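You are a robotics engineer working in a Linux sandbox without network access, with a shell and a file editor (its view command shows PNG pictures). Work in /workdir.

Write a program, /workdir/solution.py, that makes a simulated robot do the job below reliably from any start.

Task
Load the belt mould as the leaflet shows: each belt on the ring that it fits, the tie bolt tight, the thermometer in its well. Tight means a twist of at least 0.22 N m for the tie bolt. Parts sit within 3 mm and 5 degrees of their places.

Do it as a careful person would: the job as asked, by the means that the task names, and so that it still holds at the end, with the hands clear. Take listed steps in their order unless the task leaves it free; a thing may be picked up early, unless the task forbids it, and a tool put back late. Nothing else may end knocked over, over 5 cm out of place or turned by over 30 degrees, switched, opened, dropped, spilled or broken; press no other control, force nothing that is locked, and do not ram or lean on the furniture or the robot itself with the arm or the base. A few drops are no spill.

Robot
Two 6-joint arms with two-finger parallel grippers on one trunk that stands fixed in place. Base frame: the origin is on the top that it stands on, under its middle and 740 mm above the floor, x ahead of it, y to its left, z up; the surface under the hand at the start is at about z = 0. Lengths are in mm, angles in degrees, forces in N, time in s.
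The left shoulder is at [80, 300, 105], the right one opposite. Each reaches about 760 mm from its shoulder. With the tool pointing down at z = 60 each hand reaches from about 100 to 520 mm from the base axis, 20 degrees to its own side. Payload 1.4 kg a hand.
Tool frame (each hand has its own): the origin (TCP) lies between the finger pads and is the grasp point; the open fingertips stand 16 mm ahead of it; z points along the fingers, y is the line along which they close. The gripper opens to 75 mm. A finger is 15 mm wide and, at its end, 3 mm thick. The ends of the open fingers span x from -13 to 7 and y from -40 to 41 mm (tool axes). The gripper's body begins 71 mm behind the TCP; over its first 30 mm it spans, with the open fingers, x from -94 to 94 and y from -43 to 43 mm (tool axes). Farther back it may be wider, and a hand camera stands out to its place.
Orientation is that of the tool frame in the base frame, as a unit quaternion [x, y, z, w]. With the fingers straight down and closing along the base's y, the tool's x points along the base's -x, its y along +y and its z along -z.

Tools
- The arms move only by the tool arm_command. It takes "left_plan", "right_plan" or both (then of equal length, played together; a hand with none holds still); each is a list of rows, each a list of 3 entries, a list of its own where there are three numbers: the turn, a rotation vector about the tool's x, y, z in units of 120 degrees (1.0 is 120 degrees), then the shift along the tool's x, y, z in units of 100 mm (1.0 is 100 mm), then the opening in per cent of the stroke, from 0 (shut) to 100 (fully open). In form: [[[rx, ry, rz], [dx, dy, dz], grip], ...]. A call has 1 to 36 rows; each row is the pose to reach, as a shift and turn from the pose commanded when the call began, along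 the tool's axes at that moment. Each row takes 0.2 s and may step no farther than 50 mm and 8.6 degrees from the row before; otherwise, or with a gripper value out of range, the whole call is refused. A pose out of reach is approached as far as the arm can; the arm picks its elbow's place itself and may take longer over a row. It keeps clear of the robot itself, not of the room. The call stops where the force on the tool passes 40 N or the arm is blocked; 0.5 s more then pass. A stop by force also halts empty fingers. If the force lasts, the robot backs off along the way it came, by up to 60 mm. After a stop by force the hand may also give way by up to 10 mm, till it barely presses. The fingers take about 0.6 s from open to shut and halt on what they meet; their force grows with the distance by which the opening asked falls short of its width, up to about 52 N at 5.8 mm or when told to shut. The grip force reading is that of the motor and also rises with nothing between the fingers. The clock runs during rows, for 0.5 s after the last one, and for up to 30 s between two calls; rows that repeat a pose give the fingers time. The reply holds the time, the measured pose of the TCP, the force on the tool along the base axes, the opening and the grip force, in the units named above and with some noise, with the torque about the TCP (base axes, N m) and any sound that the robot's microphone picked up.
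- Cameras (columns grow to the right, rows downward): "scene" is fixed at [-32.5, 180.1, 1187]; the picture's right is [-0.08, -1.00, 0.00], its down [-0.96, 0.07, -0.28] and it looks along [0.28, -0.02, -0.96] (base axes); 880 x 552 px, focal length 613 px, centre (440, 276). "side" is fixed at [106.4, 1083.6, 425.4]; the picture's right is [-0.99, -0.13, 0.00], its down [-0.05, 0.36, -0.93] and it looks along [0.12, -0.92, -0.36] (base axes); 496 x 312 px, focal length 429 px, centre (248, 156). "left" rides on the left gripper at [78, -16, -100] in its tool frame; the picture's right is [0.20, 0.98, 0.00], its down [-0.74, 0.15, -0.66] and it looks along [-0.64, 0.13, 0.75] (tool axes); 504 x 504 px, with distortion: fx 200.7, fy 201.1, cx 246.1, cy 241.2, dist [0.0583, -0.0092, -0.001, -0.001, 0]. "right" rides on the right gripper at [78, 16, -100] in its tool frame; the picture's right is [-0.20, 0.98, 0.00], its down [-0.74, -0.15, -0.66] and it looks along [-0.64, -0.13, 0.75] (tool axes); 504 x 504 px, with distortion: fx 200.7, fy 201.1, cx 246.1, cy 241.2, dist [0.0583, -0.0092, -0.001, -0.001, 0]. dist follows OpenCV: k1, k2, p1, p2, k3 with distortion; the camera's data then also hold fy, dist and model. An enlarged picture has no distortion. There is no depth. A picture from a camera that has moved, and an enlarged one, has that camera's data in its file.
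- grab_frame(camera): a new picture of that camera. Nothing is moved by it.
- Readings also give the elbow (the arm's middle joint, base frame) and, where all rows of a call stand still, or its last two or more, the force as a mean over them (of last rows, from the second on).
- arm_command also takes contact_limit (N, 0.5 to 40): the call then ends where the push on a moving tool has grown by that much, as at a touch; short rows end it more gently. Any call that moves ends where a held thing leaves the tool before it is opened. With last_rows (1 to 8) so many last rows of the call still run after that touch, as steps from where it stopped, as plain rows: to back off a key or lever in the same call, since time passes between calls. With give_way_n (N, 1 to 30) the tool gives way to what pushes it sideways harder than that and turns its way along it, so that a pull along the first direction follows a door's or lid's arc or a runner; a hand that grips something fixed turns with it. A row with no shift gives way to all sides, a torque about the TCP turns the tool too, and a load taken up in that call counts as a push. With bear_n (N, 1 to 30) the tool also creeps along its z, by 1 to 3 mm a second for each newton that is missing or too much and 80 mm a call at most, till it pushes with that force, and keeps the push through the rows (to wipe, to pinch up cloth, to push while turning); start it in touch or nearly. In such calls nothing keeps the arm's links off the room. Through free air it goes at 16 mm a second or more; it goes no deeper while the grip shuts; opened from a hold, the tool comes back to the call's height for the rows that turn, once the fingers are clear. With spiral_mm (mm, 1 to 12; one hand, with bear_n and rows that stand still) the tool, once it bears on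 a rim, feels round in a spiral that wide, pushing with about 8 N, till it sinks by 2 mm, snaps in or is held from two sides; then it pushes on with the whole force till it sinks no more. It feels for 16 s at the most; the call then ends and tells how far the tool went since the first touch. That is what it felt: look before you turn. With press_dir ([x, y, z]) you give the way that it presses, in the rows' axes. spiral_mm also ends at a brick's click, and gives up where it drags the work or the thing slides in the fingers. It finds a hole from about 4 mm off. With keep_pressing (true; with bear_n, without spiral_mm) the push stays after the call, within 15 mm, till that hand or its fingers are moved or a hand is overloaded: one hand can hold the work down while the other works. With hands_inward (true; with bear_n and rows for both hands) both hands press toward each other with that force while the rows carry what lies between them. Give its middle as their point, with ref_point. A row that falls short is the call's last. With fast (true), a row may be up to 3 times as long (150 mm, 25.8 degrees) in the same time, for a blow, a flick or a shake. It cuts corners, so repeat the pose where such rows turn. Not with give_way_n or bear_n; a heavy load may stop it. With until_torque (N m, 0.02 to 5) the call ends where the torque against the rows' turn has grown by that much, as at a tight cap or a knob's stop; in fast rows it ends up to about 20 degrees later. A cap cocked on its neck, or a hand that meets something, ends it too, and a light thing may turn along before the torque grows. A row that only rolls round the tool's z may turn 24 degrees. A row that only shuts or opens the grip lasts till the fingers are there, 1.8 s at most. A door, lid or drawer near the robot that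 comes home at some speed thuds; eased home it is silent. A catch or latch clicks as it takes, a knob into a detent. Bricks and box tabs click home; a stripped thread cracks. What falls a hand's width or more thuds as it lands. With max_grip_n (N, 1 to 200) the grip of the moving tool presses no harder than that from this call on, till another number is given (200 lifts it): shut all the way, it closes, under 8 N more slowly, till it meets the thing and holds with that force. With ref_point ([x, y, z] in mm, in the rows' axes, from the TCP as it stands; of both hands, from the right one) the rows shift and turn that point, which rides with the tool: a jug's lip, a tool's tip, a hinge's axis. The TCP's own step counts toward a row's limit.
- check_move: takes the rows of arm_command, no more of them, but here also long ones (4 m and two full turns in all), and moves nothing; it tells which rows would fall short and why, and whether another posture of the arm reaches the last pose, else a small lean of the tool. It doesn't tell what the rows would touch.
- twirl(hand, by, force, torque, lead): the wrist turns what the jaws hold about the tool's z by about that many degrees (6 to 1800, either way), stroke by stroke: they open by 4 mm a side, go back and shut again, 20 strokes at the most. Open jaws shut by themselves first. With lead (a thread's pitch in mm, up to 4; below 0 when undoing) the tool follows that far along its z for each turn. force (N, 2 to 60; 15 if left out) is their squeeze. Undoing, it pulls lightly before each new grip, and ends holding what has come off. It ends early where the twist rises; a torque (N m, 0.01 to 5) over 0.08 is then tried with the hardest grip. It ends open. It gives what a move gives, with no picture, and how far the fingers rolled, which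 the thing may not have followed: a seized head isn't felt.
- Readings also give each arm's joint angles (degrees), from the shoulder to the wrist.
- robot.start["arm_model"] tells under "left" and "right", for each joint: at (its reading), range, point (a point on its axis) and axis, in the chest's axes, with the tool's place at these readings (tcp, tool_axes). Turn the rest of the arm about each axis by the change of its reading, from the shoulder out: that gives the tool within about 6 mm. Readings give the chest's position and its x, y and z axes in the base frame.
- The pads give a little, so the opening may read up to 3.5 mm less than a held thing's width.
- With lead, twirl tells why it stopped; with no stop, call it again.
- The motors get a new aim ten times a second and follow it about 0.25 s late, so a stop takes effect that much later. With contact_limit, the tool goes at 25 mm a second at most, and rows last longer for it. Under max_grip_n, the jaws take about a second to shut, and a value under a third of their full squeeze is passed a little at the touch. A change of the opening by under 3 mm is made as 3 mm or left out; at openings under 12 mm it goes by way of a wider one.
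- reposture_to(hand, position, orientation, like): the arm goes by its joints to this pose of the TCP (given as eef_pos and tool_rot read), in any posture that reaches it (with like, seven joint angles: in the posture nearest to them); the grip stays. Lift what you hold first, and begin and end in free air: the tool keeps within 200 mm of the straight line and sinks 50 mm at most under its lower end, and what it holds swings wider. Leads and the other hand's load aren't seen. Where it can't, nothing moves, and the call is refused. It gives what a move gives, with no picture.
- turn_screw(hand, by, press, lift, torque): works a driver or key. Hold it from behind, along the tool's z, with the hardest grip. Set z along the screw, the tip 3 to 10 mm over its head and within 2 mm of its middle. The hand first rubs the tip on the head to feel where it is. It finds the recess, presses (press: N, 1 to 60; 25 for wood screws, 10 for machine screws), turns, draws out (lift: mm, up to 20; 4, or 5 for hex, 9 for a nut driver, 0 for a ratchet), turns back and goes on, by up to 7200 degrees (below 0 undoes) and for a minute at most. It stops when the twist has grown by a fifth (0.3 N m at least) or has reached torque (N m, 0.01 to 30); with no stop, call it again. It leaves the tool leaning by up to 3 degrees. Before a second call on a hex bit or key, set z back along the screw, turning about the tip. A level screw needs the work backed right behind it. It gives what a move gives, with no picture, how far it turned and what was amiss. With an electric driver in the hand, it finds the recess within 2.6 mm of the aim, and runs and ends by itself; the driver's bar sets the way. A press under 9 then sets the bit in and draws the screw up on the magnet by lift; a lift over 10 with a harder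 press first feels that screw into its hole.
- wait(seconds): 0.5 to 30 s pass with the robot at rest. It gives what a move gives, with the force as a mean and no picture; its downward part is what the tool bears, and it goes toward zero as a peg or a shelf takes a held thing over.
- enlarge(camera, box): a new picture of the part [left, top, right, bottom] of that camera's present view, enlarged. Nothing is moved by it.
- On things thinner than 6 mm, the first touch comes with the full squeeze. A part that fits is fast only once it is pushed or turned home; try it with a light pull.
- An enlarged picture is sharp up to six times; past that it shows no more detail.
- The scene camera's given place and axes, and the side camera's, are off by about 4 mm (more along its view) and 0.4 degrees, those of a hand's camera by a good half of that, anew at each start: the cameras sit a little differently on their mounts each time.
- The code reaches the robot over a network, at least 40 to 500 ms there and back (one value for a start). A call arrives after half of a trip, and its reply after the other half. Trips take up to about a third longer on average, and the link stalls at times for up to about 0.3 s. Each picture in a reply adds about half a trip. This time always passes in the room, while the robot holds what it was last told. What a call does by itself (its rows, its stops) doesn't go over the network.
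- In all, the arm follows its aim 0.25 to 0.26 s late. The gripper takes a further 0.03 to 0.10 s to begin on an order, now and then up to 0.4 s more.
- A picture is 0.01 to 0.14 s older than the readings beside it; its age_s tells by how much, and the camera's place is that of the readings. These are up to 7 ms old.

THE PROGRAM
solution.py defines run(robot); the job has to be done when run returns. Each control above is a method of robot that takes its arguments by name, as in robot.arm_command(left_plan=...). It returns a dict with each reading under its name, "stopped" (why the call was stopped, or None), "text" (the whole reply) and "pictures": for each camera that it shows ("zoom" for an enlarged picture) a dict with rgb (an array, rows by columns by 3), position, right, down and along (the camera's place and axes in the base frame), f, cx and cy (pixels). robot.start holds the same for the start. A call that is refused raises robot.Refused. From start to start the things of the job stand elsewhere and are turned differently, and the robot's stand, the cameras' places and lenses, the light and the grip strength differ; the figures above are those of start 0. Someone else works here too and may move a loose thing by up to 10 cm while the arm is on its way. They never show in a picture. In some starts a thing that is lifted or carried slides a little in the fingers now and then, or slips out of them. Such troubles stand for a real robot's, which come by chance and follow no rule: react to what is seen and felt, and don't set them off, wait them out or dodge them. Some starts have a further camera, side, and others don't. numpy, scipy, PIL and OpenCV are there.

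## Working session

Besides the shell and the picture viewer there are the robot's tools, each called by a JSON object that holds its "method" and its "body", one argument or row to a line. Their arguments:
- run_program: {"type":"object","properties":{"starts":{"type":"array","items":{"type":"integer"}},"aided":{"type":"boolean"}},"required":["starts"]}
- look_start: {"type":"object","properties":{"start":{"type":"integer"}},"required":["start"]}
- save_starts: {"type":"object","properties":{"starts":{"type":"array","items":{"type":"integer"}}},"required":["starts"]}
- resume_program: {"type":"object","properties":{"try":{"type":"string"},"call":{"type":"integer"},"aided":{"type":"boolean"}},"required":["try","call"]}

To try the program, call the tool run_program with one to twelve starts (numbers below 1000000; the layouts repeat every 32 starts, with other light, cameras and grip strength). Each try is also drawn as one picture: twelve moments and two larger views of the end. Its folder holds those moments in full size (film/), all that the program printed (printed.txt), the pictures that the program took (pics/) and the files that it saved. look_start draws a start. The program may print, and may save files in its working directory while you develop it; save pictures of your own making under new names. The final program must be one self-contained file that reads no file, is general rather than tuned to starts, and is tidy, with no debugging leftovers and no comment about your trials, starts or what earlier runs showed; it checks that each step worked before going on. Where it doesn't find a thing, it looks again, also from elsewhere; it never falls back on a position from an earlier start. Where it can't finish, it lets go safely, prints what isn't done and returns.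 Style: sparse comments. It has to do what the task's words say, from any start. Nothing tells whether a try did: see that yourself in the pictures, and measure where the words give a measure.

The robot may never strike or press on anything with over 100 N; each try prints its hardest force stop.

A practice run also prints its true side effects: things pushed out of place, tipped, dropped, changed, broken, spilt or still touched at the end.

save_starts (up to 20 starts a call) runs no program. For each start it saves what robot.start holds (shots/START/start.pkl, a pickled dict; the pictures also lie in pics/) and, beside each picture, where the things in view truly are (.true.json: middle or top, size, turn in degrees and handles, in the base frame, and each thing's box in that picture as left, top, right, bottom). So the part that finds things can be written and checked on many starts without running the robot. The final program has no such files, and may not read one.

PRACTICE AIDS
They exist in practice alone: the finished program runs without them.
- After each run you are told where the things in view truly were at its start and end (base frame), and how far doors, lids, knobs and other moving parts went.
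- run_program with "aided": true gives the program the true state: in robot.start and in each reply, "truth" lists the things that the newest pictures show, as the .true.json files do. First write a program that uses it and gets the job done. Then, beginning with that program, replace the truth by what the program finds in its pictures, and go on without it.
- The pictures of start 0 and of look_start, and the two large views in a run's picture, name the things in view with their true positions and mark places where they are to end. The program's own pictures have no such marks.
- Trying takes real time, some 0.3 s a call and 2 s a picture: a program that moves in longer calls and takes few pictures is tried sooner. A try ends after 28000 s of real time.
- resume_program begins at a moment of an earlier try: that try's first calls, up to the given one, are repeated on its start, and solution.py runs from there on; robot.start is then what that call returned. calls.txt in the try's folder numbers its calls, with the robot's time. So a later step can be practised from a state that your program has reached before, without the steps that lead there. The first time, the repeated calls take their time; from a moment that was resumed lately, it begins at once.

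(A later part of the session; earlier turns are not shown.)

```bash
cd /workdir; cat dev/p35*.py dev/p40*.py
```

```text
# ---------------------------------------------------------------- finding things

SIZES = (60, 54, 48, 42, 36)
ROUND = {f'{kind} {size}': make(size) for size in SIZES for kind, make in (('ring', ring), ('belt', belt))}
ROUND.update(cover=COVER, collar=COLLAR)
SHAPES = dict(ROUND, base=BASE, holder=HOLDER, bolt=BOLT, thermometer=THERMOMETER, leaflet=LEAFLET, roll=ROLL)
RIGID = [name for name in ROUND if not name.startswith('belt')]
RODS = ('bolt', 'thermometer')
ON_DIAL = pose(rx(180), (0, 0, 68))
ON_TABLE = freedom((5, 5, 0))

# Where to look (radius, height) and the ranges of lightness, chroma and hue to be seen there.
PAINTS = {f'ring {size}': ((size / 4 + 2, 21), (45, 101), (0, 20), None) for size in SIZES}
PAINTS.update({'belt 60': ((28.4, 12), (20, 95), (22, 130), (120, 175)),
               'belt 54': ((25.4, 12), (20, 95), (18, 130), (220, 300)),
               'belt 48': ((22.4, 12), (50, 101), (0, 24), None),
               'belt 42': ((19.4, 12), (15, 85), (30, 130), (10, 52)),
               'belt 36': ((16.4, 12), (35, 95), (40, 130), (45, 80)),
               'cover': ((14, 14), (0, 62), (0, 20), None),
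               'collar': ((10, 16), (35, 101), (32, 130), (65, 105)),
               'bolt': ((17, 162), (0, 45), (0, 22), None),
               'thermometer': ((12, 56), (25, 101), (0, 28), None),
               'base': ((40, 18), (10, 80), (0, 20), None),
               'holder': ((20, 12), (15, 90), (20, 130), (235, 310)),
               'roll': ((50, 40), (60, 101), (0, 20), None)})


def colourful(lab):
    """True on the wooden top and other coloured things, false on paper, metal and the robot."""
    light, chroma, _ = shades(lab)
    return (chroma > 0.23 * (light + 16)) & (light > 22)


def painted(view, name, T):
    (radius, z), *ranges = PAINTS[name]
    a = np.linspace(0, 2 * np.pi, 24, endpoint=False)
    points = apply(T, np.c_[radius * np.cos(a), radius * np.sin(a), np.full(24, z)])
    values = shades(view.colours(view.project(points))[view.shows(points)])
    right = np.all([(span[0] <= v) & (v <= span[1]) for v, span in zip(values, ranges) if span], 0)
    return right.sum() > 0.4 * len(right)


def merit(name, fit):
    """How well a fit stands for the named thing: by its edges, its colour and the table round it."""
    view = fit.view
    contour = Contour(view, fit.shape, fit.T, most=150)
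    if len(contour.px) < 8:
        return 0.0
    aside = contour.normals * (1.5 + 3 * view.scale(fit.T[:3, 3]) + contour.radii)[:, None]
    px = np.vstack([contour.px + aside, contour.px - aside])
    points = view.ground(px, -1.0)
    around = px[view.shows(points, [(fit.shape, fit.T)])]
    table = colourful(view.colours(around)).mean() if len(around) else 0
    shaft = (np.abs(contour.offsets(3)) < 2)[contour.radii > 0]
    doubts = min(1, 0.45 + 0.65 * table), 1 if painted(view, name, fit.T) else 0.6, (shaft.sum() + 4) / (len(shaft) + 4)
    return fit.support * fit.share ** 0.3 * np.prod(doubts)


def circle(radius):
    outward = np.exp(2j * np.pi * np.arange(60) / 60)
    return radius * outward, outward


def strokes(*lines):
    """Points and outward normals (as complex numbers) of clockwise lines (x, y, x, y), mirrored in x."""
    parts = [np.linspace(a + 1j * b, c + 1j * d, int(np.hypot(c - a, d - b) / 2.5) + 2) for a, b, c, d in lines]
    points = np.concatenate(parts)
    outward = np.concatenate([1j * np.exp(1j * np.angle(np.gradient(p))) for p in parts])
    return np.r_[points, points.conj()], np.r_[outward, outward.conj()]


def rectangle(length, width):
    x, y = length / 2, width / 2
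    return strokes((-x, 0, -x, y), (-x, y, x, y), (x, y, x, 0))


def lying(middle, height, incline):
    """The pose of a rod that lies along x, given a point of its axis and how its head is raised."""
    return shift(z=height) @ pose(ry(90 - incline)) @ shift(z=-middle)


PLATES = {'base': rectangle(178, 118), 'holder': rectangle(129, 59)}
# The outline of a lying rod, the steps in which to turn it, its ways to lie, and how far out its head is.
LYING = {'bolt': (strokes((-80, 3.2, 55, 3.2), (68, 8, 68, 18), (70, 19, 84, 19), (85, 18, 85, 0)), 4,
                  [lying(85, 12, 6), lying(85, 18, 9), lying(85, 17, 1)], 76),
         'thermometer': (strokes((-30, 1.9, 12, 1.9), (20, 6, 20, 18), (22, 19, 33, 19), (35, 18, 35, 0)), 10,
                         [lying(34, 12, 19), lying(34, 20, 0), lying(34, 16, 10)], 26)}


def fallen(name):
    """The poses of a part that lies upside down, and on its side."""
    shape, incline = SHAPES[name], -20 * name.startswith('ring')
    return pose(rx(180), shape.top * UP), lying(8, shape.radius * np.cos(np.radians(incline)), incline)


def rod_freedom(T, reach=4.0, turn=6.0):
    along = unit(T[:3, 2] * [1, 1, 0])
    return freedom((reach, reach, 3), (0, turn, turn), np.c_[along, np.cross(UP, along), UP])


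class Search:
    """Seeks things in a view by their outlines, with the view laid out flat on the table."""

    def __init__(self, view, low=(-150, -800), high=(860, 800)):
        self.view, self.low = view, np.array(low, float)
        x, y = np.meshgrid(np.arange(low[0], high[0], 4.0), np.arange(low[1], high[1], 4.0))
        self.points = np.stack([x + 1.5, y + 1.5, np.full_like(x, 13)], -1)
        px = cv2.resize(view.project(self.points).astype(np.float32), None, fx=4, fy=4)
        flat = cv2.remap(view.rgb, px, None, cv2.INTER_LINEAR, borderMode=cv2.BORDER_REPLICATE)
        table = cv2.GaussianBlur(colourful(lab_of(flat)).astype(np.float32), (0, 0), 0.8)
        self.layers = {}
        for level, cell, blur in (('fine', 2, 1.6), ('coarse', 4, 4.0), ('steel', 2, 2.0)):
            field = Edges(flat, level == 'steel').oriented(blur)[::cell, ::cell] @ np.complex64([1, 1j])
            self.layers[level] = cell, np.array([field / np.maximum(np.abs(field), 1), table[::cell, ::cell] - 0.5])

    def blank_out(self):
        """Leaves out what is hidden by the things known so far."""
        seen = self.view.shows(self.points.reshape(-1, 3)).reshape(self.points.shape[:2])
        seen, self.levels = cv2.erode(seen.astype(np.float32), np.ones((3, 3))), {}
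        for level, (cell, layers) in self.layers.items():
            mask = cv2.resize(seen, None, fx=4 / cell, fy=4 / cell)
            self.levels[level] = cell, fft.fft2(layers * mask, [fft.next_fast_len(n + 100 // cell) for n in mask.shape])
        radii = np.arange(12.5, 31, 1.5)
        self.circles = [(T, radii[i]) for T, i in self.matches([circle(r) for r in radii], [0], 'fine', 50, 12)]

    def matches(self, outlines, yaws, level, most, apart, grey=False):
        """The best places (pose, number of the outline) of any of the outlines."""
        cell, spectra = self.levels[level]
        best, which = np.zeros(spectra.shape[1:], np.float32), np.zeros(spectra.shape[1:], int)
        trials = [(i, yaw) for i in range(len(outlines)) for yaw in yaws]
        for k, (i, yaw) in enumerate(trials):
            points, outward = np.array(outlines[i]) * np.exp(1j * np.radians(yaw))
            kernel = np.zeros(spectra.shape, np.complex64)
            for layer, offset, weight in ((0, 0, outward ** 2), (1, 3 * cell, 0.4), (1, -cell, -0.6 * grey)):
                at = (points + offset * outward) / cell
                np.add.at(kernel[layer], (np.rint(at.imag).astype(int), np.rint(at.real).astype(int)), weight)
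            score = fft.ifft2((spectra * fft.fft2(kernel).conj()).sum(0)).real / len(points)
            which[score > best] = k
            best = np.maximum(best, score)
        found = []
        while len(found) < most and best.max() > 0.3:
            row, column = np.unravel_index(best.argmax(), best.shape)
            i, yaw = trials[which[row, column]]
            found.append((pose(rz(yaw), (*(self.low + [column * cell, row * cell]), 0)), i))
            cv2.circle(best, (int(column), int(row)), int(apart / cell), 0, -1)
        return found

    def blobs(self):
        return self.matches([circle(12), circle(17)], [0], 'coarse', 3, 25, grey=True)

    def glance(self, name, T, span):
        """A quick match of a thing near the pose T: its score and its pose."""
        shape = SHAPES[name]
        middle = apply(T, shape.centre)
        view = self.view.part(middle, max(shape.bound, 35) + span, name == 'bolt')
        contour = Contour(view, shape, T, most=80)
        if contour.share < 0.4:
            return 0.0, T
        offsets = np.mgrid[-span:span + 1:1.25, -span:span + 1:1.25, 0:1].reshape(3, -1).T
        steps = view.project(middle + offsets) - view.project(middle)
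        scores = contour.scores(contour.px + steps[:, None], max(1.3, round(view.scale(middle))))
        T = shift(*offsets[scores.argmax()]) @ T
        return scores.max() * (1 if painted(view, name, T) else 0.5), T

    def guesses(self, name, handled):
        """Groups of rough poses of a thing: (poses, their freedom, how far off, how many to try)."""
        rests = [ON_DIAL] if name == 'thermometer' else [np.eye(4)] * (name in ROUND)
        if handled and name in RIGID:
            upside_down, on_side = fallen(name)
            rests.append(upside_down)
            outline = rectangle(0.85 * SHAPES[name].top, 2 * SHAPES[name].radius)
            for T, _ in self.matches([outline], range(0, 180, 20), 'fine', 6, 20, name != 'collar') + self.blobs():
                yield [T @ pose(rz(yaw)) @ on_side for yaw in range(0, 360, 12)], None, 10, 3
        for rest in rests:
            yield [T @ rest for T, radius in self.circles if -7.5 < radius - SHAPES[name].radius < 4], ON_TABLE, 10, 3
        if name in PLATES:
            places = self.matches([PLATES[name]], range(0, 180, 5), 'coarse', 6, 25, grey=name == 'base')
            poses = [T @ pose(rz(yaw)) for T, _ in places for yaw in (-2, 0, 2, 178, 180, 182)]
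            yield poses, freedom((4, 4, 0), (0, 0, 2.5)), 8, 6
        if name == 'roll':
            yield [T for T, _ in self.matches([circle(82)], [0], 'coarse', 4, 30)], ON_TABLE, 28, 2
        if name in RODS:
            outline, step, rests, head = LYING[name]
            for T, _ in self.matches([outline], range(0, 360, step), 'steel', 5, 15, grey=True):
                yield [T @ pose(rz(yaw)) @ rest for yaw in (0, 180) for rest in rests], None, 10, 2
            for T, _ in self.blobs():
                yield [T @ pose(rz(yaw)) @ shift(-head) @ rests[0] for yaw in range(0, 360, step)], None, 10, 2

    def candidates(self, name, allowed, handled):
        """Poses that the named thing may have, each with its merit."""
        for poses, free, span, count in self.guesses(name, handled):
            glances = sorted((self.glance(name, T, span) for T in poses if allowed(name, T)), key=lambda g: -g[0])
            for T in [T for score, T in glances[:count] if score > 0.15]:
                moves = rod_freedom(T) if free is None else free
                fit = Fit(self.view, SHAPES[name], T, moves, name == 'bolt', search=name in RODS or free is None)
                yield merit(name, fit) * (0.92 if name in RIGID and T[2, 2] < 0.5 else 1), fit.T


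# ---------------------------------------------------------------- kinematics

SIDES = {'left': 1, 'right': -1}
LOWEST = np.array([-145.0, -85, 5, -85, -85, -114])
HIGHEST = np.array([145.0, 115, 172, 86, 85, 114])
LINKS = [((0, 0, 64), 2), ((20, 0, 41), 1), ((0, 0, 264), 1), ((245, 0, 60), 1), ((74, 0, 0), 2), ((0, 0, 0), 0)]
FLANGE = pose(ry(90), (166.27, 0, -44))


def arm_foot(hand):
    return np.array([60.0, 300.0 * SIDES[hand], 0.0])


def link_frames(hand, q):
    """Frames of the six links and of the tool, for joint angles q of any leading shape."""
    a = np.radians(np.asarray(q, float) - [0, 0, 90, 0, 0, 0])
    frames = [shift(*arm_foot(hand))]
    for j, (offset, axis) in enumerate(LINKS):
        step = np.tile(shift(*offset), a.shape[:-1] + (1, 1))
        u, v = (axis + 1) % 3, (axis + 2) % 3
        step[..., u, u] = step[..., v, v] = np.cos(a[..., j])
        step[..., v, u] = np.sin(a[..., j])
        step[..., u, v] = -step[..., v, u]
        frames.append(frames[-1] @ step)
    return frames[1:] + [frames[-1] @ FLANGE]


def forward(hand, q):
    return link_frames(hand, q)[-1]


def inverse(hand, T):
    """Joint angles for tool poses T of any leading shape; nan where out of reach."""
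    R = T[..., :3, :3]
    x, y, z = np.moveaxis(T[..., :3, 3] - R @ [44, 0, 166.27] - arm_foot(hand) - 105 * UP, -1, 0)
    turn = np.arctan2(y, x)
    radial = np.stack([np.cos(turn), np.sin(turn), 0 * turn], -1)
    across = np.stack([-np.sin(turn), np.cos(turn), 0 * turn], -1)
    sway = np.arcsin(np.clip((R[..., 2] * across).sum(-1), -1, 1))
    pitch = np.arctan2(-R[..., 2, 2], (R[..., 2] * radial).sum(-1))
    roll = np.arctan2((R[..., 0] * across).sum(-1), (R[..., 1] * across).sum(-1))
    u, v = np.hypot(x, y) - 20 - 74 * np.cos(pitch), z + 74 * np.sin(pitch)
    fore = np.hypot(245, 60)
    cosine = (u * u + v * v - 264 ** 2 - fore ** 2) / (2 * 264 * fore)
    bend = np.arccos(np.where(np.abs(cosine) <= 1, cosine, np.nan))
    lean = np.arctan2(u, v) - np.arctan2(fore * np.sin(bend), 264 + fore * cosine)
    elbow = bend + np.arctan2(60, 245)
    return np.degrees(np.stack([turn, lean, elbow, pitch - lean - elbow + np.pi / 2, sway, roll], -1))


def slack(q):
    """Degrees left to the nearest joint limit."""
    return np.nan_to_num(np.minimum(q - LOWEST, HIGHEST - q).min(-1), nan=-99)


def downward(point, yaw, tilt=0.0):
    """A tool pose with the fingers down, leaning by tilt towards the bearing yaw."""
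    return pose(rz(yaw) @ ry(180 - tilt), point)


def beads(a, b, count):
    return np.linspace(a, b, count)


ARM_BALLS = [
    (1, np.vstack([beads((0, 0, 0, 54), (0, 0, 220, 54), 6), (0, 0, 264, 70)])),
    (2, np.vstack([(20, 0, 50, 85), beads((85, 0, 58, 60), (195, 0, 60, 55), 3), (245, 0, 60, 42)])),
    (3, np.array([(50, 0, 0, 40), (74, 0, 45, 40)])),
    (5, beads((10, 0, 0, 38), (60, 0, 0, 33), 3))]
FINGER_BALLS = np.vstack([
    beads((4, 1.5, 13, 2), (3, 3.5, -14, 4), 6), beads((-5, 1.5, 12, 2), (-30, 4, -17, 4), 7),
    beads((-1, 1.5, 13, 2), (-14, 4, -15, 4), 4),
    beads((-1, 6, -26, 8), (-6, 14, -58, 15), 3), beads((-36, 6, -28, 8), (-60, 14, -58, 15), 3),
    beads((-18, 6, -26, 8), (-33, 14, -58, 15), 3)])


def body_balls(hand):
    """Balls (x, y, z, radius) that cover the gripper's body and its camera, in the tool frame."""
    side = -16 * SIDES[hand]
    body = [(x, y, -86, 18) for x in (-76, -50, -22) for y in (-30, 0, 30)]
    return np.vstack([body, beads((86, side, -108, 21), (10, side / 2, -125, 14), 4)])


def hand_balls(hand, opening):
    finger = FINGER_BALLS + [0, opening / 2, 0, 0]
    return np.vstack([finger, finger * [1, -1, 1, 1], body_balls(hand)])


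def load_balls(shape, T, every=6):
    """Balls that cover a turned part, held at the pose T."""
    balls = []
    for z in np.linspace(shape.foot + 3, shape.top - 3, int((shape.top - shape.foot) / 11) + 2):
        r = np.flatnonzero(shape.section[int(z * 10) - 25:int(z * 10) + 30].any(0)).max() / 10
        around = circle(r - 3)[0][::every] if r > 7 else np.zeros(1)
        balls.append(columns(around.real, around.imag, z, 3.5 if r > 7 else r + 1))
    balls = np.vstack(balls)
    return np.c_[apply(T, balls[:, :3]), balls[:, 3]]


def arm_balls(hand, q, carried):
    """Centres and radii of the balls that cover the arm and what rides with its tool."""
    frames = link_frames(hand, q)
    groups = ARM_BALLS + [(6, carried)]
    centres = [balls[:, :3] @ np.swapaxes(frames[i][..., :3, :3], -1, -2) + frames[i][..., None, :3, 3]
               for i, balls in groups]
    return np.concatenate(centres, -2), np.concatenate([balls[:, 3] for _, balls in groups])
```

```bash
cd /workdir; cat dev/p50*.py dev/p60*.py
```

```text
# ---------------------------------------------------------------- arms

class Trouble(Exception):
    """A step went wrong; it may be tried again."""


class Stopped(Trouble):
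    """The robot has cut a move short."""


class Lost(Trouble):
    """The mould is not seen where it was."""


class Estimate:
    """A Kalman filter over named groups of numbers."""

    def __init__(self):
        self.x, self.P, self.slots = np.zeros(0), np.zeros((0, 0)), {}

    def __getitem__(self, key):
        return self.x[self.slots[key]]

    def reset(self, key, mean, sigma):
        if key not in self.slots:
            self.slots[key] = len(self.x) + np.arange(len(sigma))
            self.x, self.P = np.pad(self.x, (0, len(sigma))), np.pad(self.P, (0, len(sigma)))
        i = self.slots[key]
        self.P[i] = self.P[:, i] = 0
        self.x[i], self.P[i, i] = mean, np.square(sigma)

    def fade(self, key, kept, sigma):
        """Lets a group drift back towards its unknown state."""
        i = self.slots[key]
        self.x[i] *= kept
        self.P[i] *= kept
        self.P[:, i] *= kept
        self.P[i, i] += (1 - kept ** 2) * np.square(sigma)

    def slopes(self, keys, function):
        value = function()
        H = np.zeros((len(value), len(self.x)))
        for i in np.concatenate([self.slots[key] for key in set(keys)]):
            if self.P[i, i] > 0:
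                self.x[i] += 0.01
                H[:, i] = (function() - value) * 100
                self.x[i] -= 0.01
        return H

    def update(self, H, misfit, gate):
        """Takes in a misfit of unit noise and slopes H, unless it is too large to believe."""
        prior, weight = self.x.copy(), inv(H @ self.P @ H.T + np.eye(len(H)))
        if misfit() @ weight @ misfit() > gate ** 2:
            return False
        gain = self.P @ H.T @ weight
        for _ in range(2):
            self.x = prior + gain @ (H @ (self.x - prior) - misfit())
        self.P -= gain @ H @ self.P
        self.P = (self.P + self.P.T) / 2
        return True


class Frame:
    """A pose that rides on a parent and is known but for the motions in free."""

    def __init__(self, estimate, key, anchor, free, parent=None, pivot=None):
        self.estimate, self.key, self.anchor, self.free, self.parent = estimate, key, anchor, free, parent
        self.pivot = anchor[:3, 3] if pivot is None else pivot
        self.keys = [key] + (parent.keys if parent else [])
        estimate.reset(key, 0, np.arange(6) < len(free))

    @property
    def local(self):
        return displaced(self.anchor, self.estimate[self.key][:len(self.free)] @ self.free, self.pivot)

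    @property
    def pose(self):
        return self.parent.pose @ self.local if self.parent else self.local


def motion(values):
    return pose(rot(values[3:6]), values[:3])


WOBBLE = np.array([0.8, 0.8, 0.8, 0.25, 0.25, 0.25])
STROKE = 75.0
DROOP = np.array([0.05, 0.15, 0.15, 0.25, 0.15, 0.2])
STICKING = np.array([0.12, 0.22, 0.3, 0.2, 0.1, 0.12])
SHAKE = np.array([0.65, 1.0, -1.15, 0.7, 0.6, 0.6])


class Arm:
    """One arm. Its poses are true ones; those that the robot reads or is given are called told."""

    def __init__(self, robot, hand, estimate):
        self.robot, self.hand, self.estimate = robot, hand, estimate
        self.foot = arm_foot(hand)
        # Shift and lean of the foot, zero of each joint, sag of shoulder, elbow and wrist.
        estimate.reset(hand, [4, 0, 0, 0, -0.8, 0, 0, 1, 0, 1, 0, 0, 0, 0, 0.8],
                       [6, 5, 3, 0.6, 1, 0.1, 1.5, 1.2, 1.2, 1.5, 2.5, 3.5, 0.5, 0.5, 0.6])
        self.keys = [hand, hand + ' wobble']
        estimate.reset(self.keys[1], 0, WOBBLE)
        self.read(robot.start)
        self.opening, self.load = STROKE, None
        self.mishaps, self.way_back, self.waypoints = [], [], []
        self.lose_track()
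        mount = inv(self.told) @ View(robot.start['pictures'][hand]).T
        self.camera = Frame(estimate, hand + ' camera', mount, freedom((3, 3, 3), (0.3, 0.3, 0.3)), self)

    def read(self, reply):
        side = SIDES[self.hand]
        angles = np.array(reply[f'{self.hand}_joint angles'])[[0, 1, 3, 4, 5, 6]]
        self.q = angles * [-side, 1, 1, 1, side, -side] - [0, 0, 0, 0, 90 * side, 0]
        self.told = pose(forward(self.hand, self.q)[:3, :3], reply[f'{self.hand}_eef_pos'])
        self.rounding = inv(forward(self.hand, self.q)) @ self.told
        self.width = reply[f'{self.hand}_gripper_width']
        self.reply = reply

    def bent(self, q):
        """The true joint angles for told ones, and the true pose of the arm's stand."""
        errors = self.estimate[self.hand]
        levers = np.sin(np.radians(np.cumsum(q[..., 1:4], -1) - [0, 14, 0]))
        q = q + errors[6:12]
        q[..., 1:4] += errors[12:15] * levers
        return q, shift(*self.foot) @ motion(errors) @ shift(*-self.foot)

    @property
    def wobble(self):
        """The error that holds only near the present posture."""
        return motion(self.estimate[self.keys[1]])

    def at(self, q):
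        true, stand = self.bent(q)
        return stand @ forward(self.hand, true) @ self.wobble

    @property
    def pose(self):
        return self.at(self.q) @ self.rounding

    def joints(self, T):
        """Told joint angles that bring the tool to the true pose T."""
        stand = self.bent(self.q)[1]
        true = q = inverse(self.hand, inv(stand) @ T @ inv(self.wobble))
        for _ in range(2):
            q = q + true - self.bent(q)[0]
        return q

    def balls(self, q, carried):
        true, stand = self.bent(q)
        centres, radii = arm_balls(self.hand, true, carried)
        return apply(stand, centres), radii

    def lose_track(self):
        """Rows count from the pose last commanded, which is not read; it is learnt from where the arm settles."""
        self.sent, self.track = self.told, Estimate()
        free = freedom((8, 8, 8), (1.5, 1.5, 1.5))
        self.offset = Frame(self.track, 'offset', np.eye(4), free, pivot=self.told[:3, 3])
        self.track.reset('droop', 0, DROOP)

    def keep_track(self):
        def misfit():
            return (self.aim - self.q) / STICKING

        self.track.fade('droop', 0.97, DROOP * (3 if self.load == 'bolt' else 1))
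        if not self.track.update(self.track.slopes(['offset', 'droop'], misfit), misfit, 9.0):
            self.lose_track()

    @property
    def command(self):
        return self.offset.pose @ self.sent

    @property
    def aim(self):
        """The joint angles at which the arm should come to rest."""
        q = inverse(self.hand, self.command) + self.track['droop']
        return self.q if np.isnan(q).any() else q

    def play(self, qs, opening=None, behind=22, **options):
        """Runs one row for each set of joint angles; raises Stopped where the arm does not get there."""
        self.opening = self.opening if opening is None else float(np.clip(opening, 0, STROKE))
        self.way_back = []
        poses, trail = [self.command], np.array([self.aim, *qs])
        for T in forward(self.hand, np.array(qs) - self.track['droop']):
            count = int(max(np.divide(gap(poses[-1], T), (48, 8.4))) / (3 if options.get('fast') else 1)) + 1
            poses += [blend(poses[-1], T, (k + 1) / count) for k in range(count)]
        for part in np.array_split(np.array(poses[1:]), -(-len(poses[1:]) // 36)):
            rows = [[(rotvec(D[:3, :3]) / 120).tolist(), (D[:3, 3] / 100).tolist(), self.opening / STROKE * 100]
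                    for D in inv(self.command) @ part]
            before = self.told
            self.read(self.robot.arm_command(**{f'{self.hand}_plan': rows}, **options))
            far, turn = gap(before, self.told)
            self.estimate.fade(self.keys[1], np.exp(-0.06 - far / 150 - turn / 30), WOBBLE)
            self.track.fade('droop', np.exp(-far / 300 - turn / 60), DROOP * (3 if self.load == 'bolt' else 1))
            self.sent = inv(self.offset.pose) @ part[-1]
            far, turn = gap(self.told, part[-1])
            short = [value for key, value in self.reply.items() if 'out of reach' in key]
            stopped = self.reply['stopped'] or far > (7 if short else behind) or turn > (6 if short else 15)
            if stopped or short:
                self.lose_track()
            if stopped:
                away = norm(trail - self.q, axis=1)
                self.way_back = list(trail[:max(np.argmax(away < away.min() + 2), 1)][::-1][:6])
                raise Stopped(f'{self.hand} arm: {self.reply["stopped"] or short or "held back"}')

    def line(self, T, step, start=None):
        """Joint angles along a straight line of the tool to the pose T."""
        start = self.at(self.aim) if start is None else start
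        far, turn = gap(start, T)
        count = int(np.ceil(max(far / step, turn / 5, 1)))
        qs = self.joints(np.array([blend(start, T, (k + 1) / count) for k in range(count)]))
        if slack(qs).min() < -1.5:
            raise Trouble(f'{self.hand} arm cannot reach')
        return list(qs)

    def settle(self, qs, opening=None, shake=1.6, shaking=0.0, free=True, **options):
        """Runs rows, then a fading shake that frees the joints from their friction."""
        sizes = np.r_[np.full(len(qs), shaking), np.linspace(shake, 0.25, 14), 0]
        qs = np.array(list(qs) + [qs[-1]] * 15)
        shake = (sizes * (-1) ** np.arange(len(qs))[::-1])[:, None] * SHAKE
        room = np.minimum(qs - LOWEST, HIGHEST - qs).min(0) + 1.5
        self.play(qs + np.clip(shake, -np.abs(room), np.abs(room)), opening, **options)
        if free:
            self.keep_track()

    def go(self, T, step=15, within=np.inf, point=(0, 0, 0), **options):
        """Moves in a straight line, and settles anew while a point of the tool rests too far off; gives how far."""
        aim = T
        for _ in range(5):
            self.settle(self.line(aim, step), **options)
            miss = apply(T, point) - apply(self.pose, point)
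            if not within < norm(miss) < 7:
                break
            aim = shift(*0.35 * miss) @ aim
        return norm(miss)

    def retreat(self, T, step):
        """Goes as far towards a pose as the joints allow."""
        poses = [blend(self.at(self.aim), T, t) for t in np.linspace(1, 0, 6)]
        self.go(next((S for S in poses if slack(self.joints(S)) > 0), poses[-1]), step)

    def roll(self, angle, step, **options):
        """Turns the last joint alone to an angle, and rests there."""
        q = self.aim
        angles = np.linspace(q[5], angle, int(abs(angle - q[5]) / step) + 2)
        self.play([np.r_[q[:5], each] for each in [*angles[1:], angle, angle, angle]], **options)

    @property
    def twist(self):
        """The torque against a clockwise turn of the last joint, in N m."""
        force = self.reply.get(f'{self.hand}_mean force', self.reply[f'{self.hand}_force'])
        lever = -FLANGE[2, 3] / 1000 * self.told[:3, 0]
        return -self.told[:3, 2] @ (self.reply[f'{self.hand}_wrist_torque'] + np.cross(lever, force))

    def grip(self, opening, **options):
        self.play([self.aim] * 3, opening, **options)


# ---------------------------------------------------------------- knowing the table

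LEAST_MERIT = dict.fromkeys(ROUND, 0.6) | {'base': 0.55, 'holder': 0.5, 'roll': 0.55, 'bolt': 0.52, 'thermometer': 0.48}
MOULD = [f'{kind} {size}' for size in SIZES for kind in ('ring', 'belt')] + ['cover', 'collar']
NEEDED = ['base', 'leaflet'] + MOULD + list(RODS)
SEATS = {f'{kind} {size}': 18 + 21 * i + rise
         for i, size in enumerate(SIZES) for kind, rise in (('ring', 0), ('belt', 8))}
SEATS.update(cover=123, collar=137)


def upright(T):
    return abs(T[2, 2]) > 0.95


class Table:
    """What stands where, kept up to date from pictures together with the errors of arms and cameras."""

    def __init__(self, robot):
        self.robot, self.estimate, self.things, self.stacked = robot, Estimate(), {}, {}
        self.mirages, self.misses, self.handled = [], dict.fromkeys(NEEDED, 0), set()
        self.arms = {hand: Arm(robot, hand, self.estimate) for hand in SIDES}
        self.cameras = {hand: arm.camera for hand, arm in self.arms.items()}
        self.lenses = {camera: View(picture) for camera, picture in robot.start['pictures'].items()}
        for camera in set(self.lenses) - set(SIDES):
            T = self.lenses[camera].T
            self.cameras[camera] = Frame(self.estimate, camera, T, freedom((4, 4, 8), (0.4, 0.4, 0.4), T[:3, :3]))

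    def __getitem__(self, name):
        return self.things[name].pose

    def middle(self, name):
        return apply(self[name], SHAPES[name].centre)

    def put(self, name, T, doubt=8.0):
        """Notes a thing as lying free at the pose T."""
        if upright(T):
            free = freedom((doubt, doubt, 0), (0, 0, 0 if isinstance(SHAPES[name], Lathe) else 3))
        else:
            free = rod_freedom(T, doubt, 4.0)
        self.things[name] = Frame(self.estimate, name, T, free, pivot=apply(T, SHAPES[name].centre))
        self.stacked.pop(name, None)
        for part, local in list(self.stacked.items()) * (name == 'base'):
            self.fix(part, local)

    def fix(self, name, local):
        """Notes a part as sitting on the mould, at a pose given from the base."""
        self.stacked[name] = local
        self.mount(name, self.things['base'], local, freedom((0.4, 0.4, 2.5 if name in RODS else 0.2)))

    def forget(self, name):
        self.stacked.pop(name, None)
        for each in [name] + list(self.stacked) * (name == 'base'):
            self.things.pop(each, None)

    def mount(self, name, parent, T, free, pivot=None):
        """Notes a thing as riding on a hand or on the base, at the pose T there."""
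        self.things[name] = Frame(self.estimate, name, T, free, parent, pivot)
        self.handled.add(name)

    def solids(self, but=()):
        return [(SHAPES[name], thing.pose) for name, thing in self.things.items() if name not in but]

    def aim_view(self, view, but=()):
        """Gives a view its camera's best known pose and all that may hide things from it."""
        view.T, view.screens = self.cameras[view.camera].pose, self.solids(but)
        for hand, arm in self.arms.items():
            if 'fingers' not in but:
                view.screens.append((fingers(arm.width), arm.pose))
            if hand == view.camera:
                view.screens.append((PALM, arm.pose))
            else:
                centres, radii = arm.balls(arm.q, body_balls(hand))
                view.screens.append((Balls(centres, np.minimum(0.75 * radii, 45)), np.eye(4)))

    def take(self, camera, box=None):
        if box is None:
            return self.robot.grab_frame(camera=camera)['pictures'][camera]
        return self.robot.enlarge(camera=camera, box=box)['pictures']['zoom']

    def view(self, camera, picture):
        view = View(picture, camera)
        self.aim_view(view)
        return view

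    def wide(self, camera):
        return self.view(camera, self.take(camera))

    def close_up(self, camera, point, radius):
        """An enlarged view of a ball round a point."""
        lens = self.lenses[camera]
        lens.T = self.cameras[camera].pose
        half = np.clip(radius * lens.scale(point) / lens.size[1], 0.09, 0.49) * lens.size
        centre = np.clip(lens.project(point), half, lens.size - half)
        return self.view(camera, self.take(camera, np.r_[centre - half, centre + half].round().astype(int).tolist()))

    def overview(self, camera):
        width, height = self.lenses[camera].size.tolist()
        boxes = [[width * i // 3, height * j // 3, width * (i + 1) // 3, height * (j + 1) // 3]
                 for i in range(3) for j in range(3)]
        return self.view(camera, stitched(self.take(camera), [self.take(camera, box) for box in boxes], 2.4))

    def measure(self, view, frame, shape, least=0.55, blur=1.0):
        """Fits a shape that rides on a frame, and corrects the estimate by it; gives the fit if it holds."""
        camera, T, C = self.cameras[view.camera], frame.pose, view.T
        pivot = apply(T, shape.centre)
        if Contour(view, shape, T, most=60).share < 0.2:
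            return None

        def drift():
            D = C @ inv(camera.pose) @ frame.pose @ inv(T)
            return np.r_[apply(D, pivot) - pivot, rotvec(D[:3, :3])]

        H = self.estimate.slopes(camera.keys + frame.keys, drift)
        free = np.linalg.cholesky(2 * H @ self.estimate.P @ H.T + np.diag([1, 1, 1, 0.2, 0.2, 0.2])).T
        fit = Fit(view, shape, T, free, shape is BOLT)
        if fit.support < max(least, 0.62):
            fit = max(fit, Fit(view, shape, T, free, shape is not BOLT), key=lambda each: each.support)
        if fit.support < least or fit.share < 0.2 or fit.count < 15:
            return None
        noise = blur * np.hypot(0.3, 0.15 * view.scale(pivot))
        root = np.linalg.cholesky(fit.firmness * min(10, fit.count / 8) / noise ** 2 + 1e-9 * np.eye(6)).T
        back = inv(free.T)
        return fit if self.estimate.update(root @ back @ H, lambda: root @ (back @ drift() - fit.x), 6.0) else None

    def sight(self, view, name, least=0.55):
        self.aim_view(view, [name])
        fit = self.measure(view, self.things[name], SHAPES[name], least - 0.1 * (name in RODS))
        if fit and name in RODS and not self.things[name].parent:
            self.bed_down(name)
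        return fit

    def bed_down(self, name):
        """Corrects the pose of a loose rod, whose height is hard to see, so that it rests on something."""
        balls = load_balls(SHAPES[name], np.eye(4), 4)
        under = apply(self[name], balls[:, :3]) * [1, 1, 0] + 5 * UP
        sure, possible = np.zeros((2, len(balls)))
        for other in self.things:
            top = {'holder': 12, 'belt': 12, 'base': 18}.get(other.split()[0], 0)
            beside = SHAPES[other].distance(apply(inv(self[other]), under))
            sure, possible = np.maximum(sure, top * (beside < -3)), np.maximum(possible, top * (beside < 5))

        def misfit():
            heights = apply(self[name], balls[:, :3])[:, 2] - balls[:, 3] + 0.5
            return np.array([min((heights - sure).min(), 0) + max((heights - possible).min(), 0)])

        self.estimate.update(self.estimate.slopes([name], misfit), misfit, 12.0)

    def check_way_up(self, view, name):
        """Notes a loose part as lying the other way round, if that fits a view better."""
        self.aim_view(view, [name])
        T = self[name]
        turned = about(rx(180) if upright(T) else rz(180), self.middle(name)) @ T
        as_noted, other = [Fit(view, SHAPES[name], S, freedom((4, 4, 2), (1, 1, 5))).support for S in (T, turned)]
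        if other > max(as_noted + 0.08, 0.6):
            self.put(name, turned, 4.0)

    def sight_fingers(self, view):
        self.aim_view(view, ['fingers'])
        view.screens = []
        arm = self.arms[view.camera]
        return self.measure(view, arm, fingers(arm.width), 0.5)

    def landmarks(self, view):
        """The things that stand still and are well within a view, the largest first."""
        names = [name for name, thing in self.things.items() if name in ('base', 'holder', *ROUND)
                 and thing.parent not in self.arms.values()]
        px = view.project(np.reshape([self.middle(name) for name in names], (-1, 3)))
        sizes = {name: SHAPES[name].bound * view.scale(self.middle(name)) for name in names}
        return sorted((name for name, p in zip(names, px) if (0 < p).all() and (p < view.size).all()
                       and 10 < sizes[name] < 600), key=sizes.get, reverse=True)

    def align(self, view, names=None):
        """Corrects the estimate by landmarks in a view, first as a whole; gives how many fit."""
        names = names or self.landmarks(view)[:8]
        if len(names) > 1:
            self.aim_view(view, names)
            group = Body(*[(SHAPES[name], inv(self[names[0]]) @ self[name]) for name in names])
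            self.measure(view, self.things[names[0]], group, 0.35, 6.0)
        return sum(bool(self.sight(view, name)) for name in names)

    def free_for(self, name, T):
        """Whether a thing at the pose T leaves room for those already found."""
        for other in set(self.things) - {name}:
            if name in RODS and not upright(T) and other.split()[0] in ('belt', 'holder'):
                continue
            shape, centre = SHAPES[other], apply(inv(self[other]) @ T, SHAPES[name].centre[None])
            if other in RODS or not upright(self[other]):
                if shape.distance(centre)[0] < 2:
                    return False
            elif shape.distance(centre * [1, 1, 0] + 5 * UP)[0] < 9:
                return False
            elif other in ROUND and norm(centre[0, :2]) < shape.radius:
                return False
        return True

    def discover(self, search, names):
        """Notes the things that fit well; the longer one has been missed, the less well it has to fit."""
        names = [name for name in names if name not in self.things and name not in self.stacked]
        if not names:
            return
        self.aim_view(search.view)
        search.blank_out()
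        found = [(score - 0.12 * sum(name == other and gap(T, S)[0] < 25 for other, S in self.mirages), name, T)
                 for name in names for score, T in search.candidates(name, self.free_for, name in self.handled)]
        for score, name, T in sorted(found, key=lambda each: -each[0]):
            least = LEAST_MERIT[name] * np.interp(self.misses.get(name, 0), (6, 30), (1, 0.7))
            least = min(least, 0.52) if name in self.handled else least
            if name not in self.things and score > least and self.free_for(name, T):
                self.put(name, T, 15.0)
                self.sight(search.view, name, 0.4)

    def discover_leaflet(self, view):
        self.aim_view(view)
        base = self['base']
        free = freedom((40, 20, 2), (1, 0, 4), base[:3, :3])
        fit = max((Fit(view, LEAFLET, base @ shift(x, 340), free, True) for x in (-100, -50, 0)),
                  key=lambda fit: fit.support * fit.share ** 0.3)
        if fit.support > 0.4 and fit.share > 0.3:
            self.put('leaflet', fit.T)

    def survey(self, view, *region):
        """Adds what a view shows of the things not yet found, the large ones first."""
        view.balance()
        search = Search(view, *region)
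        self.discover(search, ['base', 'holder', 'roll'])
        if 'base' in self.things and 'leaflet' not in self.things:
            self.discover_leaflet(view.halved())
        for names in (MOULD, ['bolt'], ['thermometer']):
            self.discover(search, names)
        self.misses = {name: 0 if name in self.things else count + 1 for name, count in self.misses.items()}
```

```bash
cd /workdir; cat dev/p70*.py
```

```text
# ---------------------------------------------------------------- moving about

RAISED = np.array([0, -27.7, 96.6, 33.1, 0, 0])
TUCKED = np.array([0, -42, 92, 82, 0, 0])
PARKED = np.array([75, -3, 60, 45, 0, 0])
# Postures that between them leave all of the table open to the fixed camera.
ASIDE = [PARKED, np.array([125, 30, 18, 80, 0, 0]), np.r_[-5, PARKED[1:]], np.r_[40, PARKED[1:]]]
EFFORT = np.array([6.0, 6.0, 5.0, 3.5, 3.0, 1.5])


def shortfall(value, enough):
    """A cost that grows from 0 to 1 as a margin shrinks from enough to nothing."""
    return np.clip(1 - value / enough, 0, None) ** 2


def lifted(T, height):
    return shift(z=height) @ T


def parked(arm, posture=PARKED):
    return np.r_[posture[0] * SIDES[arm.hand], posture[1:]]


class Room:
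    """The free space for one arm, with what it holds."""

    def __init__(self, table, arm, opening=None, but=(), alone=False, berth=0):
        self.arm = arm
        self.carried = self.riding(table, arm, arm.opening if opening is None else opening, but)
        self.solids = table.solids([*but, *(each.load for each in table.arms.values())]) + [(MAST, np.eye(4))]
        self.solids += [(PEDESTAL, shift(*each.foot)) for each in table.arms.values() if each is not arm]
        if 'leaflet' in table.things:
            self.solids += [(BOARD, table['leaflet']), (BOXES, table['leaflet'])]
        for other in table.arms.values():
            if other is not arm:
                carried = self.riding(table, other, other.width, but)
                centres, radii = other.balls(parked(other) if alone else other.q, carried)
                self.solids.append((Balls(centres, radii + berth), np.eye(4)))

    @staticmethod
    def riding(table, arm, opening, but=()):
        balls = [hand_balls(arm.hand, opening)]
        if arm.load and arm.load not in but:
            balls.append(load_balls(SHAPES[arm.load], table.things[arm.load].local))
        return np.vstack(balls)

    def gaps(self, qs, floor=0.0):
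        """The least distance to anything, and to postures where the arm was stopped, for each set of joint angles."""
        centres, radii = self.arm.balls(qs, self.carried)
        gaps = np.minimum(centres[..., 2] - radii - floor, 60)
        for shape, T in self.solids:
            at_least = norm(centres - apply(T, shape.centre), axis=-1) - radii - shape.bound
            near = np.nonzero(at_least < np.minimum(gaps, 40))
            if len(near[0]):
                gaps[near] = np.minimum(gaps[near], shape.distance(apply(inv(T), centres[near])) - radii[near[-1]])
        hand = centres[:, 12:]
        upper_arm = (norm(hand[:, :, None] - centres[:, None, :7], axis=-1) - radii[:7]).min(2)
        foot = PEDESTAL.distance((hand - self.arm.foot).reshape(-1, 3)).reshape(upper_arm.shape)
        gaps = np.minimum(gaps.min(1), (np.minimum(upper_arm, foot) - radii[12:]).min(1))
        for q in self.arm.mishaps:
            away = norm(centres - self.arm.balls(q, self.carried)[0], axis=-1).max(1)
            gaps = np.minimum(gaps, 5 - 3 * len(self.arm.mishaps) + away / 4)
        return gaps

    def best(self, paths, extra=0.0, least=2.0, enough=12.0):
        """Of tool poses by [step of a path, kind, variant]: each kind's least awkward variant, and its cost."""
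        paths = np.asarray(paths)
        qs = self.arm.joints(paths)
        play = slack(qs).min(0)
        heights = (paths[..., 2, :3] @ self.carried[:, :3].T + paths[..., 2, 3:] - self.carried[:, 3]).min(0)
        strain = shortfall(qs[..., 2].min(0) - 14, 35) + 2 * shortfall(play, 12)
        strain += norm(qs[0, ..., 4:] / [90, 150], axis=-1)
        strain += extra + 4 * shortfall(heights[..., self.carried[:, 3] > 10].min(-1), enough)
        strain[(play < 2) | (heights.min(-1) < least - 1)] = np.inf
        variants, costs = np.zeros(len(play), int), np.full(len(play), np.inf)
        for choice in strain.argsort(1).T:
            i = np.flatnonzero(strain[np.arange(len(play)), choice] < costs)
            if not len(i):
                break
            gaps = np.min([self.gaps(q[i, choice[i]], -enough) for q in qs], 0)
            cost = np.where(gaps < least, np.inf, 4 * shortfall(gaps, enough) + strain[i, choice[i]])
            variants[i] = np.where(cost < costs[i], choice[i], variants[i])
            costs[i] = np.minimum(cost, costs[i])
        return variants, costs

    def route(self, start, goal):
        """Waypoints in joint space, from a road map whose roads are checked as they are wanted; loads stay low."""
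        ends = np.array([start, goal])
        margins, places = self.gaps(ends, 10), forward(self.arm.hand, ends)[:, :3, 3]
        random = np.random.default_rng(1)
        for count, spread, least in ((250, 0.7, 22), (15, 1.5, 22), (250, 1.5, 14), (15, 2.5, 10), (250, 2.5, 6)):
            t = random.random((count, 1))
            noise = random.normal(size=(count, 6)) * random.random((count, 1)) * spread * [18, 25, 25, 10, 12, 12]
            noise[:, 3] -= noise[:, 1] + noise[:, 2]
            high = [np.r_[q[0], RAISED[1:4], q[4:] * k] for q in ends for k in (0, 1)]
            high += [np.r_[turn, TUCKED[1:]] for turn in np.linspace(start[0], goal[0], 5)]
            high += [self.arm.joints(lifted(T, rise)) for T in self.arm.at(ends) for rise in (25, 50)]
            nodes = np.vstack([start + t * (goal - start) + noise, *high, *self.arm.waypoints[-20:]])
            nodes = np.clip(nodes[~np.isnan(nodes).any(1)], LOWEST + 3, HIGHEST - 3)
            nodes = np.vstack([ends, nodes[self.gaps(nodes, 10) > least - 2]])
            lengths = cdist(nodes * EFFORT, nodes * EFFORT)
            heights = forward(self.arm.hand, nodes)[:, 2, 3] * bool(self.arm.load)
            costs, checked = lengths * (1 + ((heights + heights[:, None]) / 300) ** 2) + 30, set()
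            while len(checked) < 900:
                total, before = dijkstra(costs, indices=0, return_predecessors=True)
                if total[1] > 1e6:
                    break
                path = [1]
                while path[0]:
                    path.insert(0, before[path[0]])
                roads = [road for road in zip(path, path[1:]) if road not in checked]
                if not roads:
                    return list(nodes[path])
                for i, j in roads:
                    qs = np.linspace(nodes[i], nodes[j], int(lengths[i, j] / 14) + 3)
                    gaps, away = self.gaps(qs, 10), cdist(forward(self.arm.hand, qs)[:, :3, 3], places)
                    wanted = (np.minimum(margins, 0.7 * margins) - 2 + away * least / 100).min(1, initial=least)
                    toll = lengths[i, j] * 4 * shortfall(gaps, 40).mean() if (gaps > wanted).all() else 1e7
                    costs[i, j] = costs[j, i] = costs[i, j] + toll
                    checked |= {(i, j), (j, i)}
        raise Trouble(f'no free way for the {self.arm.hand} arm')

    def paced(self, waypoints, step):
        """Rows along straight legs in joint space, easing in and out of each leg and slow where it is tight."""
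        rows = []
        for a, b in zip(waypoints, waypoints[1:]):
            qs = np.linspace(a, b, 25)
            far = norm(np.diff(self.arm.balls(qs, self.carried)[0], axis=0), axis=-1).max(1)
            speeds = np.clip(0.9 * self.gaps((qs[1:] + qs[:-1]) / 2), 10, step)
            times = np.r_[0, np.cumsum(np.maximum(far / speeds, np.abs(b - a).max() / 24 / 7) + 1e-6)]
            ramp = np.cumsum([0.4] + [1] * int(times[-1]) + [0.5, 0.1])
            rows += [a + (b - a) * t for t in np.interp(ramp / ramp[-1], times / times[-1], np.linspace(0, 1, 25))]
        return rows


class Mover:
    """Takes the arms from place to place, and their cameras to what they are to see."""

    def __init__(self, table):
        self.table, self.arms = table, list(table.arms.values())

    def other(self, arm):
        return next(each for each in self.arms if each is not arm)

    def travel(self, arm, goal, opening=None, settle=True):
        """Goes to a tool pose or to joint angles by a free way; the fingers narrow only when they are there."""
        goal = arm.joints(goal) if goal.ndim == 2 else goal
        if slack(goal) < -1.5:
            raise Trouble(f'{arm.hand} arm cannot reach')
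        widest = max(arm.opening, opening or 0)
        room = Room(self.table, arm, max(widest, arm.width))
        waypoints = room.route(arm.aim, goal)
        arm.play(room.paced(waypoints, 30 if arm.load else 40), widest)
        arm.waypoints += waypoints[:-1]
        if settle:
            arm.settle([goal], opening)

    def park(self, arm, posture=PARKED):
        if np.abs(arm.aim - parked(arm, posture)).max() > 4:
            self.travel(arm, parked(arm, posture), settle=False)

    def make_room(self, arm):
        """Takes the other arm out of the way, unless it holds something."""
        if not self.other(arm).load:
            self.park(self.other(arm))

    def vantage(self, arm, point, distance, aside=0, tilt=0):
        """A tool pose from which the hand's camera sees a point well, and its cost."""
        yaws, tilts, nearer = np.mgrid[-75:76:15, -30:91:6, 0:3].reshape(3, -1)
        ahead = bearing(point - arm.foot)
        poses = np.array([downward(point, ahead + a, t) @ shift(5, 0, distance * (0.22 * k - 1))
                          for a, t, k in zip(yaws, tilts, nearer)])
        room = Room(self.table, arm, alone=not self.other(arm).load, berth=20)
        unlike = np.abs(yaws - aside) / 15 + np.abs(tilts - tilt) / 25 + nearer / 2
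        variants, costs = room.best([[poses]], unlike, 20, 45)
        return poses[variants[0]], costs[0]

    def observers(self, *look):
        """The arms, the one with the better vantage first."""
        return sorted(self.arms, key=lambda arm: self.vantage(arm, *look)[1])

    def behold(self, arm, point, distance=170, aside=0, tilt=0):
        """Brings a hand's camera to look at a point; gives its wide view, or None if it cannot."""
        T, cost = self.vantage(arm, point, distance, aside, tilt)
        if np.isinf(cost):
            return None
        self.make_room(arm)
        self.travel(arm, T)
        view = self.table.wide(arm.hand)
        self.table.sight_fingers(view)
        self.table.align(view)
        return view

    def unfold(self):
        """Lifts both hands from where they start to above all that stands on the table."""
        for arm in self.arms:
            arm.play(Room(self.table, arm).paced([arm.aim, np.r_[arm.aim[0], RAISED[1:]]], 40))

    def look_from_above(self, wanted):
        """Surveys with the fixed camera, with the arms swung here and there, until the wanted things are found."""
        for posture in ASIDE:
            if all(name in self.table.things for name in wanted):
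                return
            for arm in self.arms:
                self.park(arm, posture)
            self.table.survey(self.table.overview('scene'))

    def look_around(self, wanted):
        """Goes over the table with the hands' cameras, until the wanted things are found."""
        middle = self.table['base'] if 'base' in self.table.things else pose(rz(90), (150, 0, 0))
        for spot in apply(middle, [(x, y, 0) for x in (0, -220, 220, -440, 440) for y in (-150, 120)]):
            if all(name in self.table.things for name in wanted):
                return
            view = self.behold(self.observers(spot, 210)[0], spot, 210)
            if view:
                self.table.survey(view, spot[:2] - 230, spot[:2] + 230)

    def calibrate(self, arm):
        """Looks at known things from several postures, which shows the errors of the arm."""
        points = [self.table.middle(name) for name in self.table.things if name in ('base', *ROUND)]
        points.sort(key=lambda point: norm(point - arm.foot) + 1000 * (point[0] < arm.foot[0] + 30))
        points = sorted(points[:7], key=lambda point: bearing(point - arm.foot))
        middle = np.mean(points, 0)
        for point, distance, aside in ((middle, 200, 0), (points[0], 150, -30), (points[-1], 150, 30),
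                                       (self.table.middle('base'), 170, -30)):
            self.behold(arm, point, distance, aside)
```

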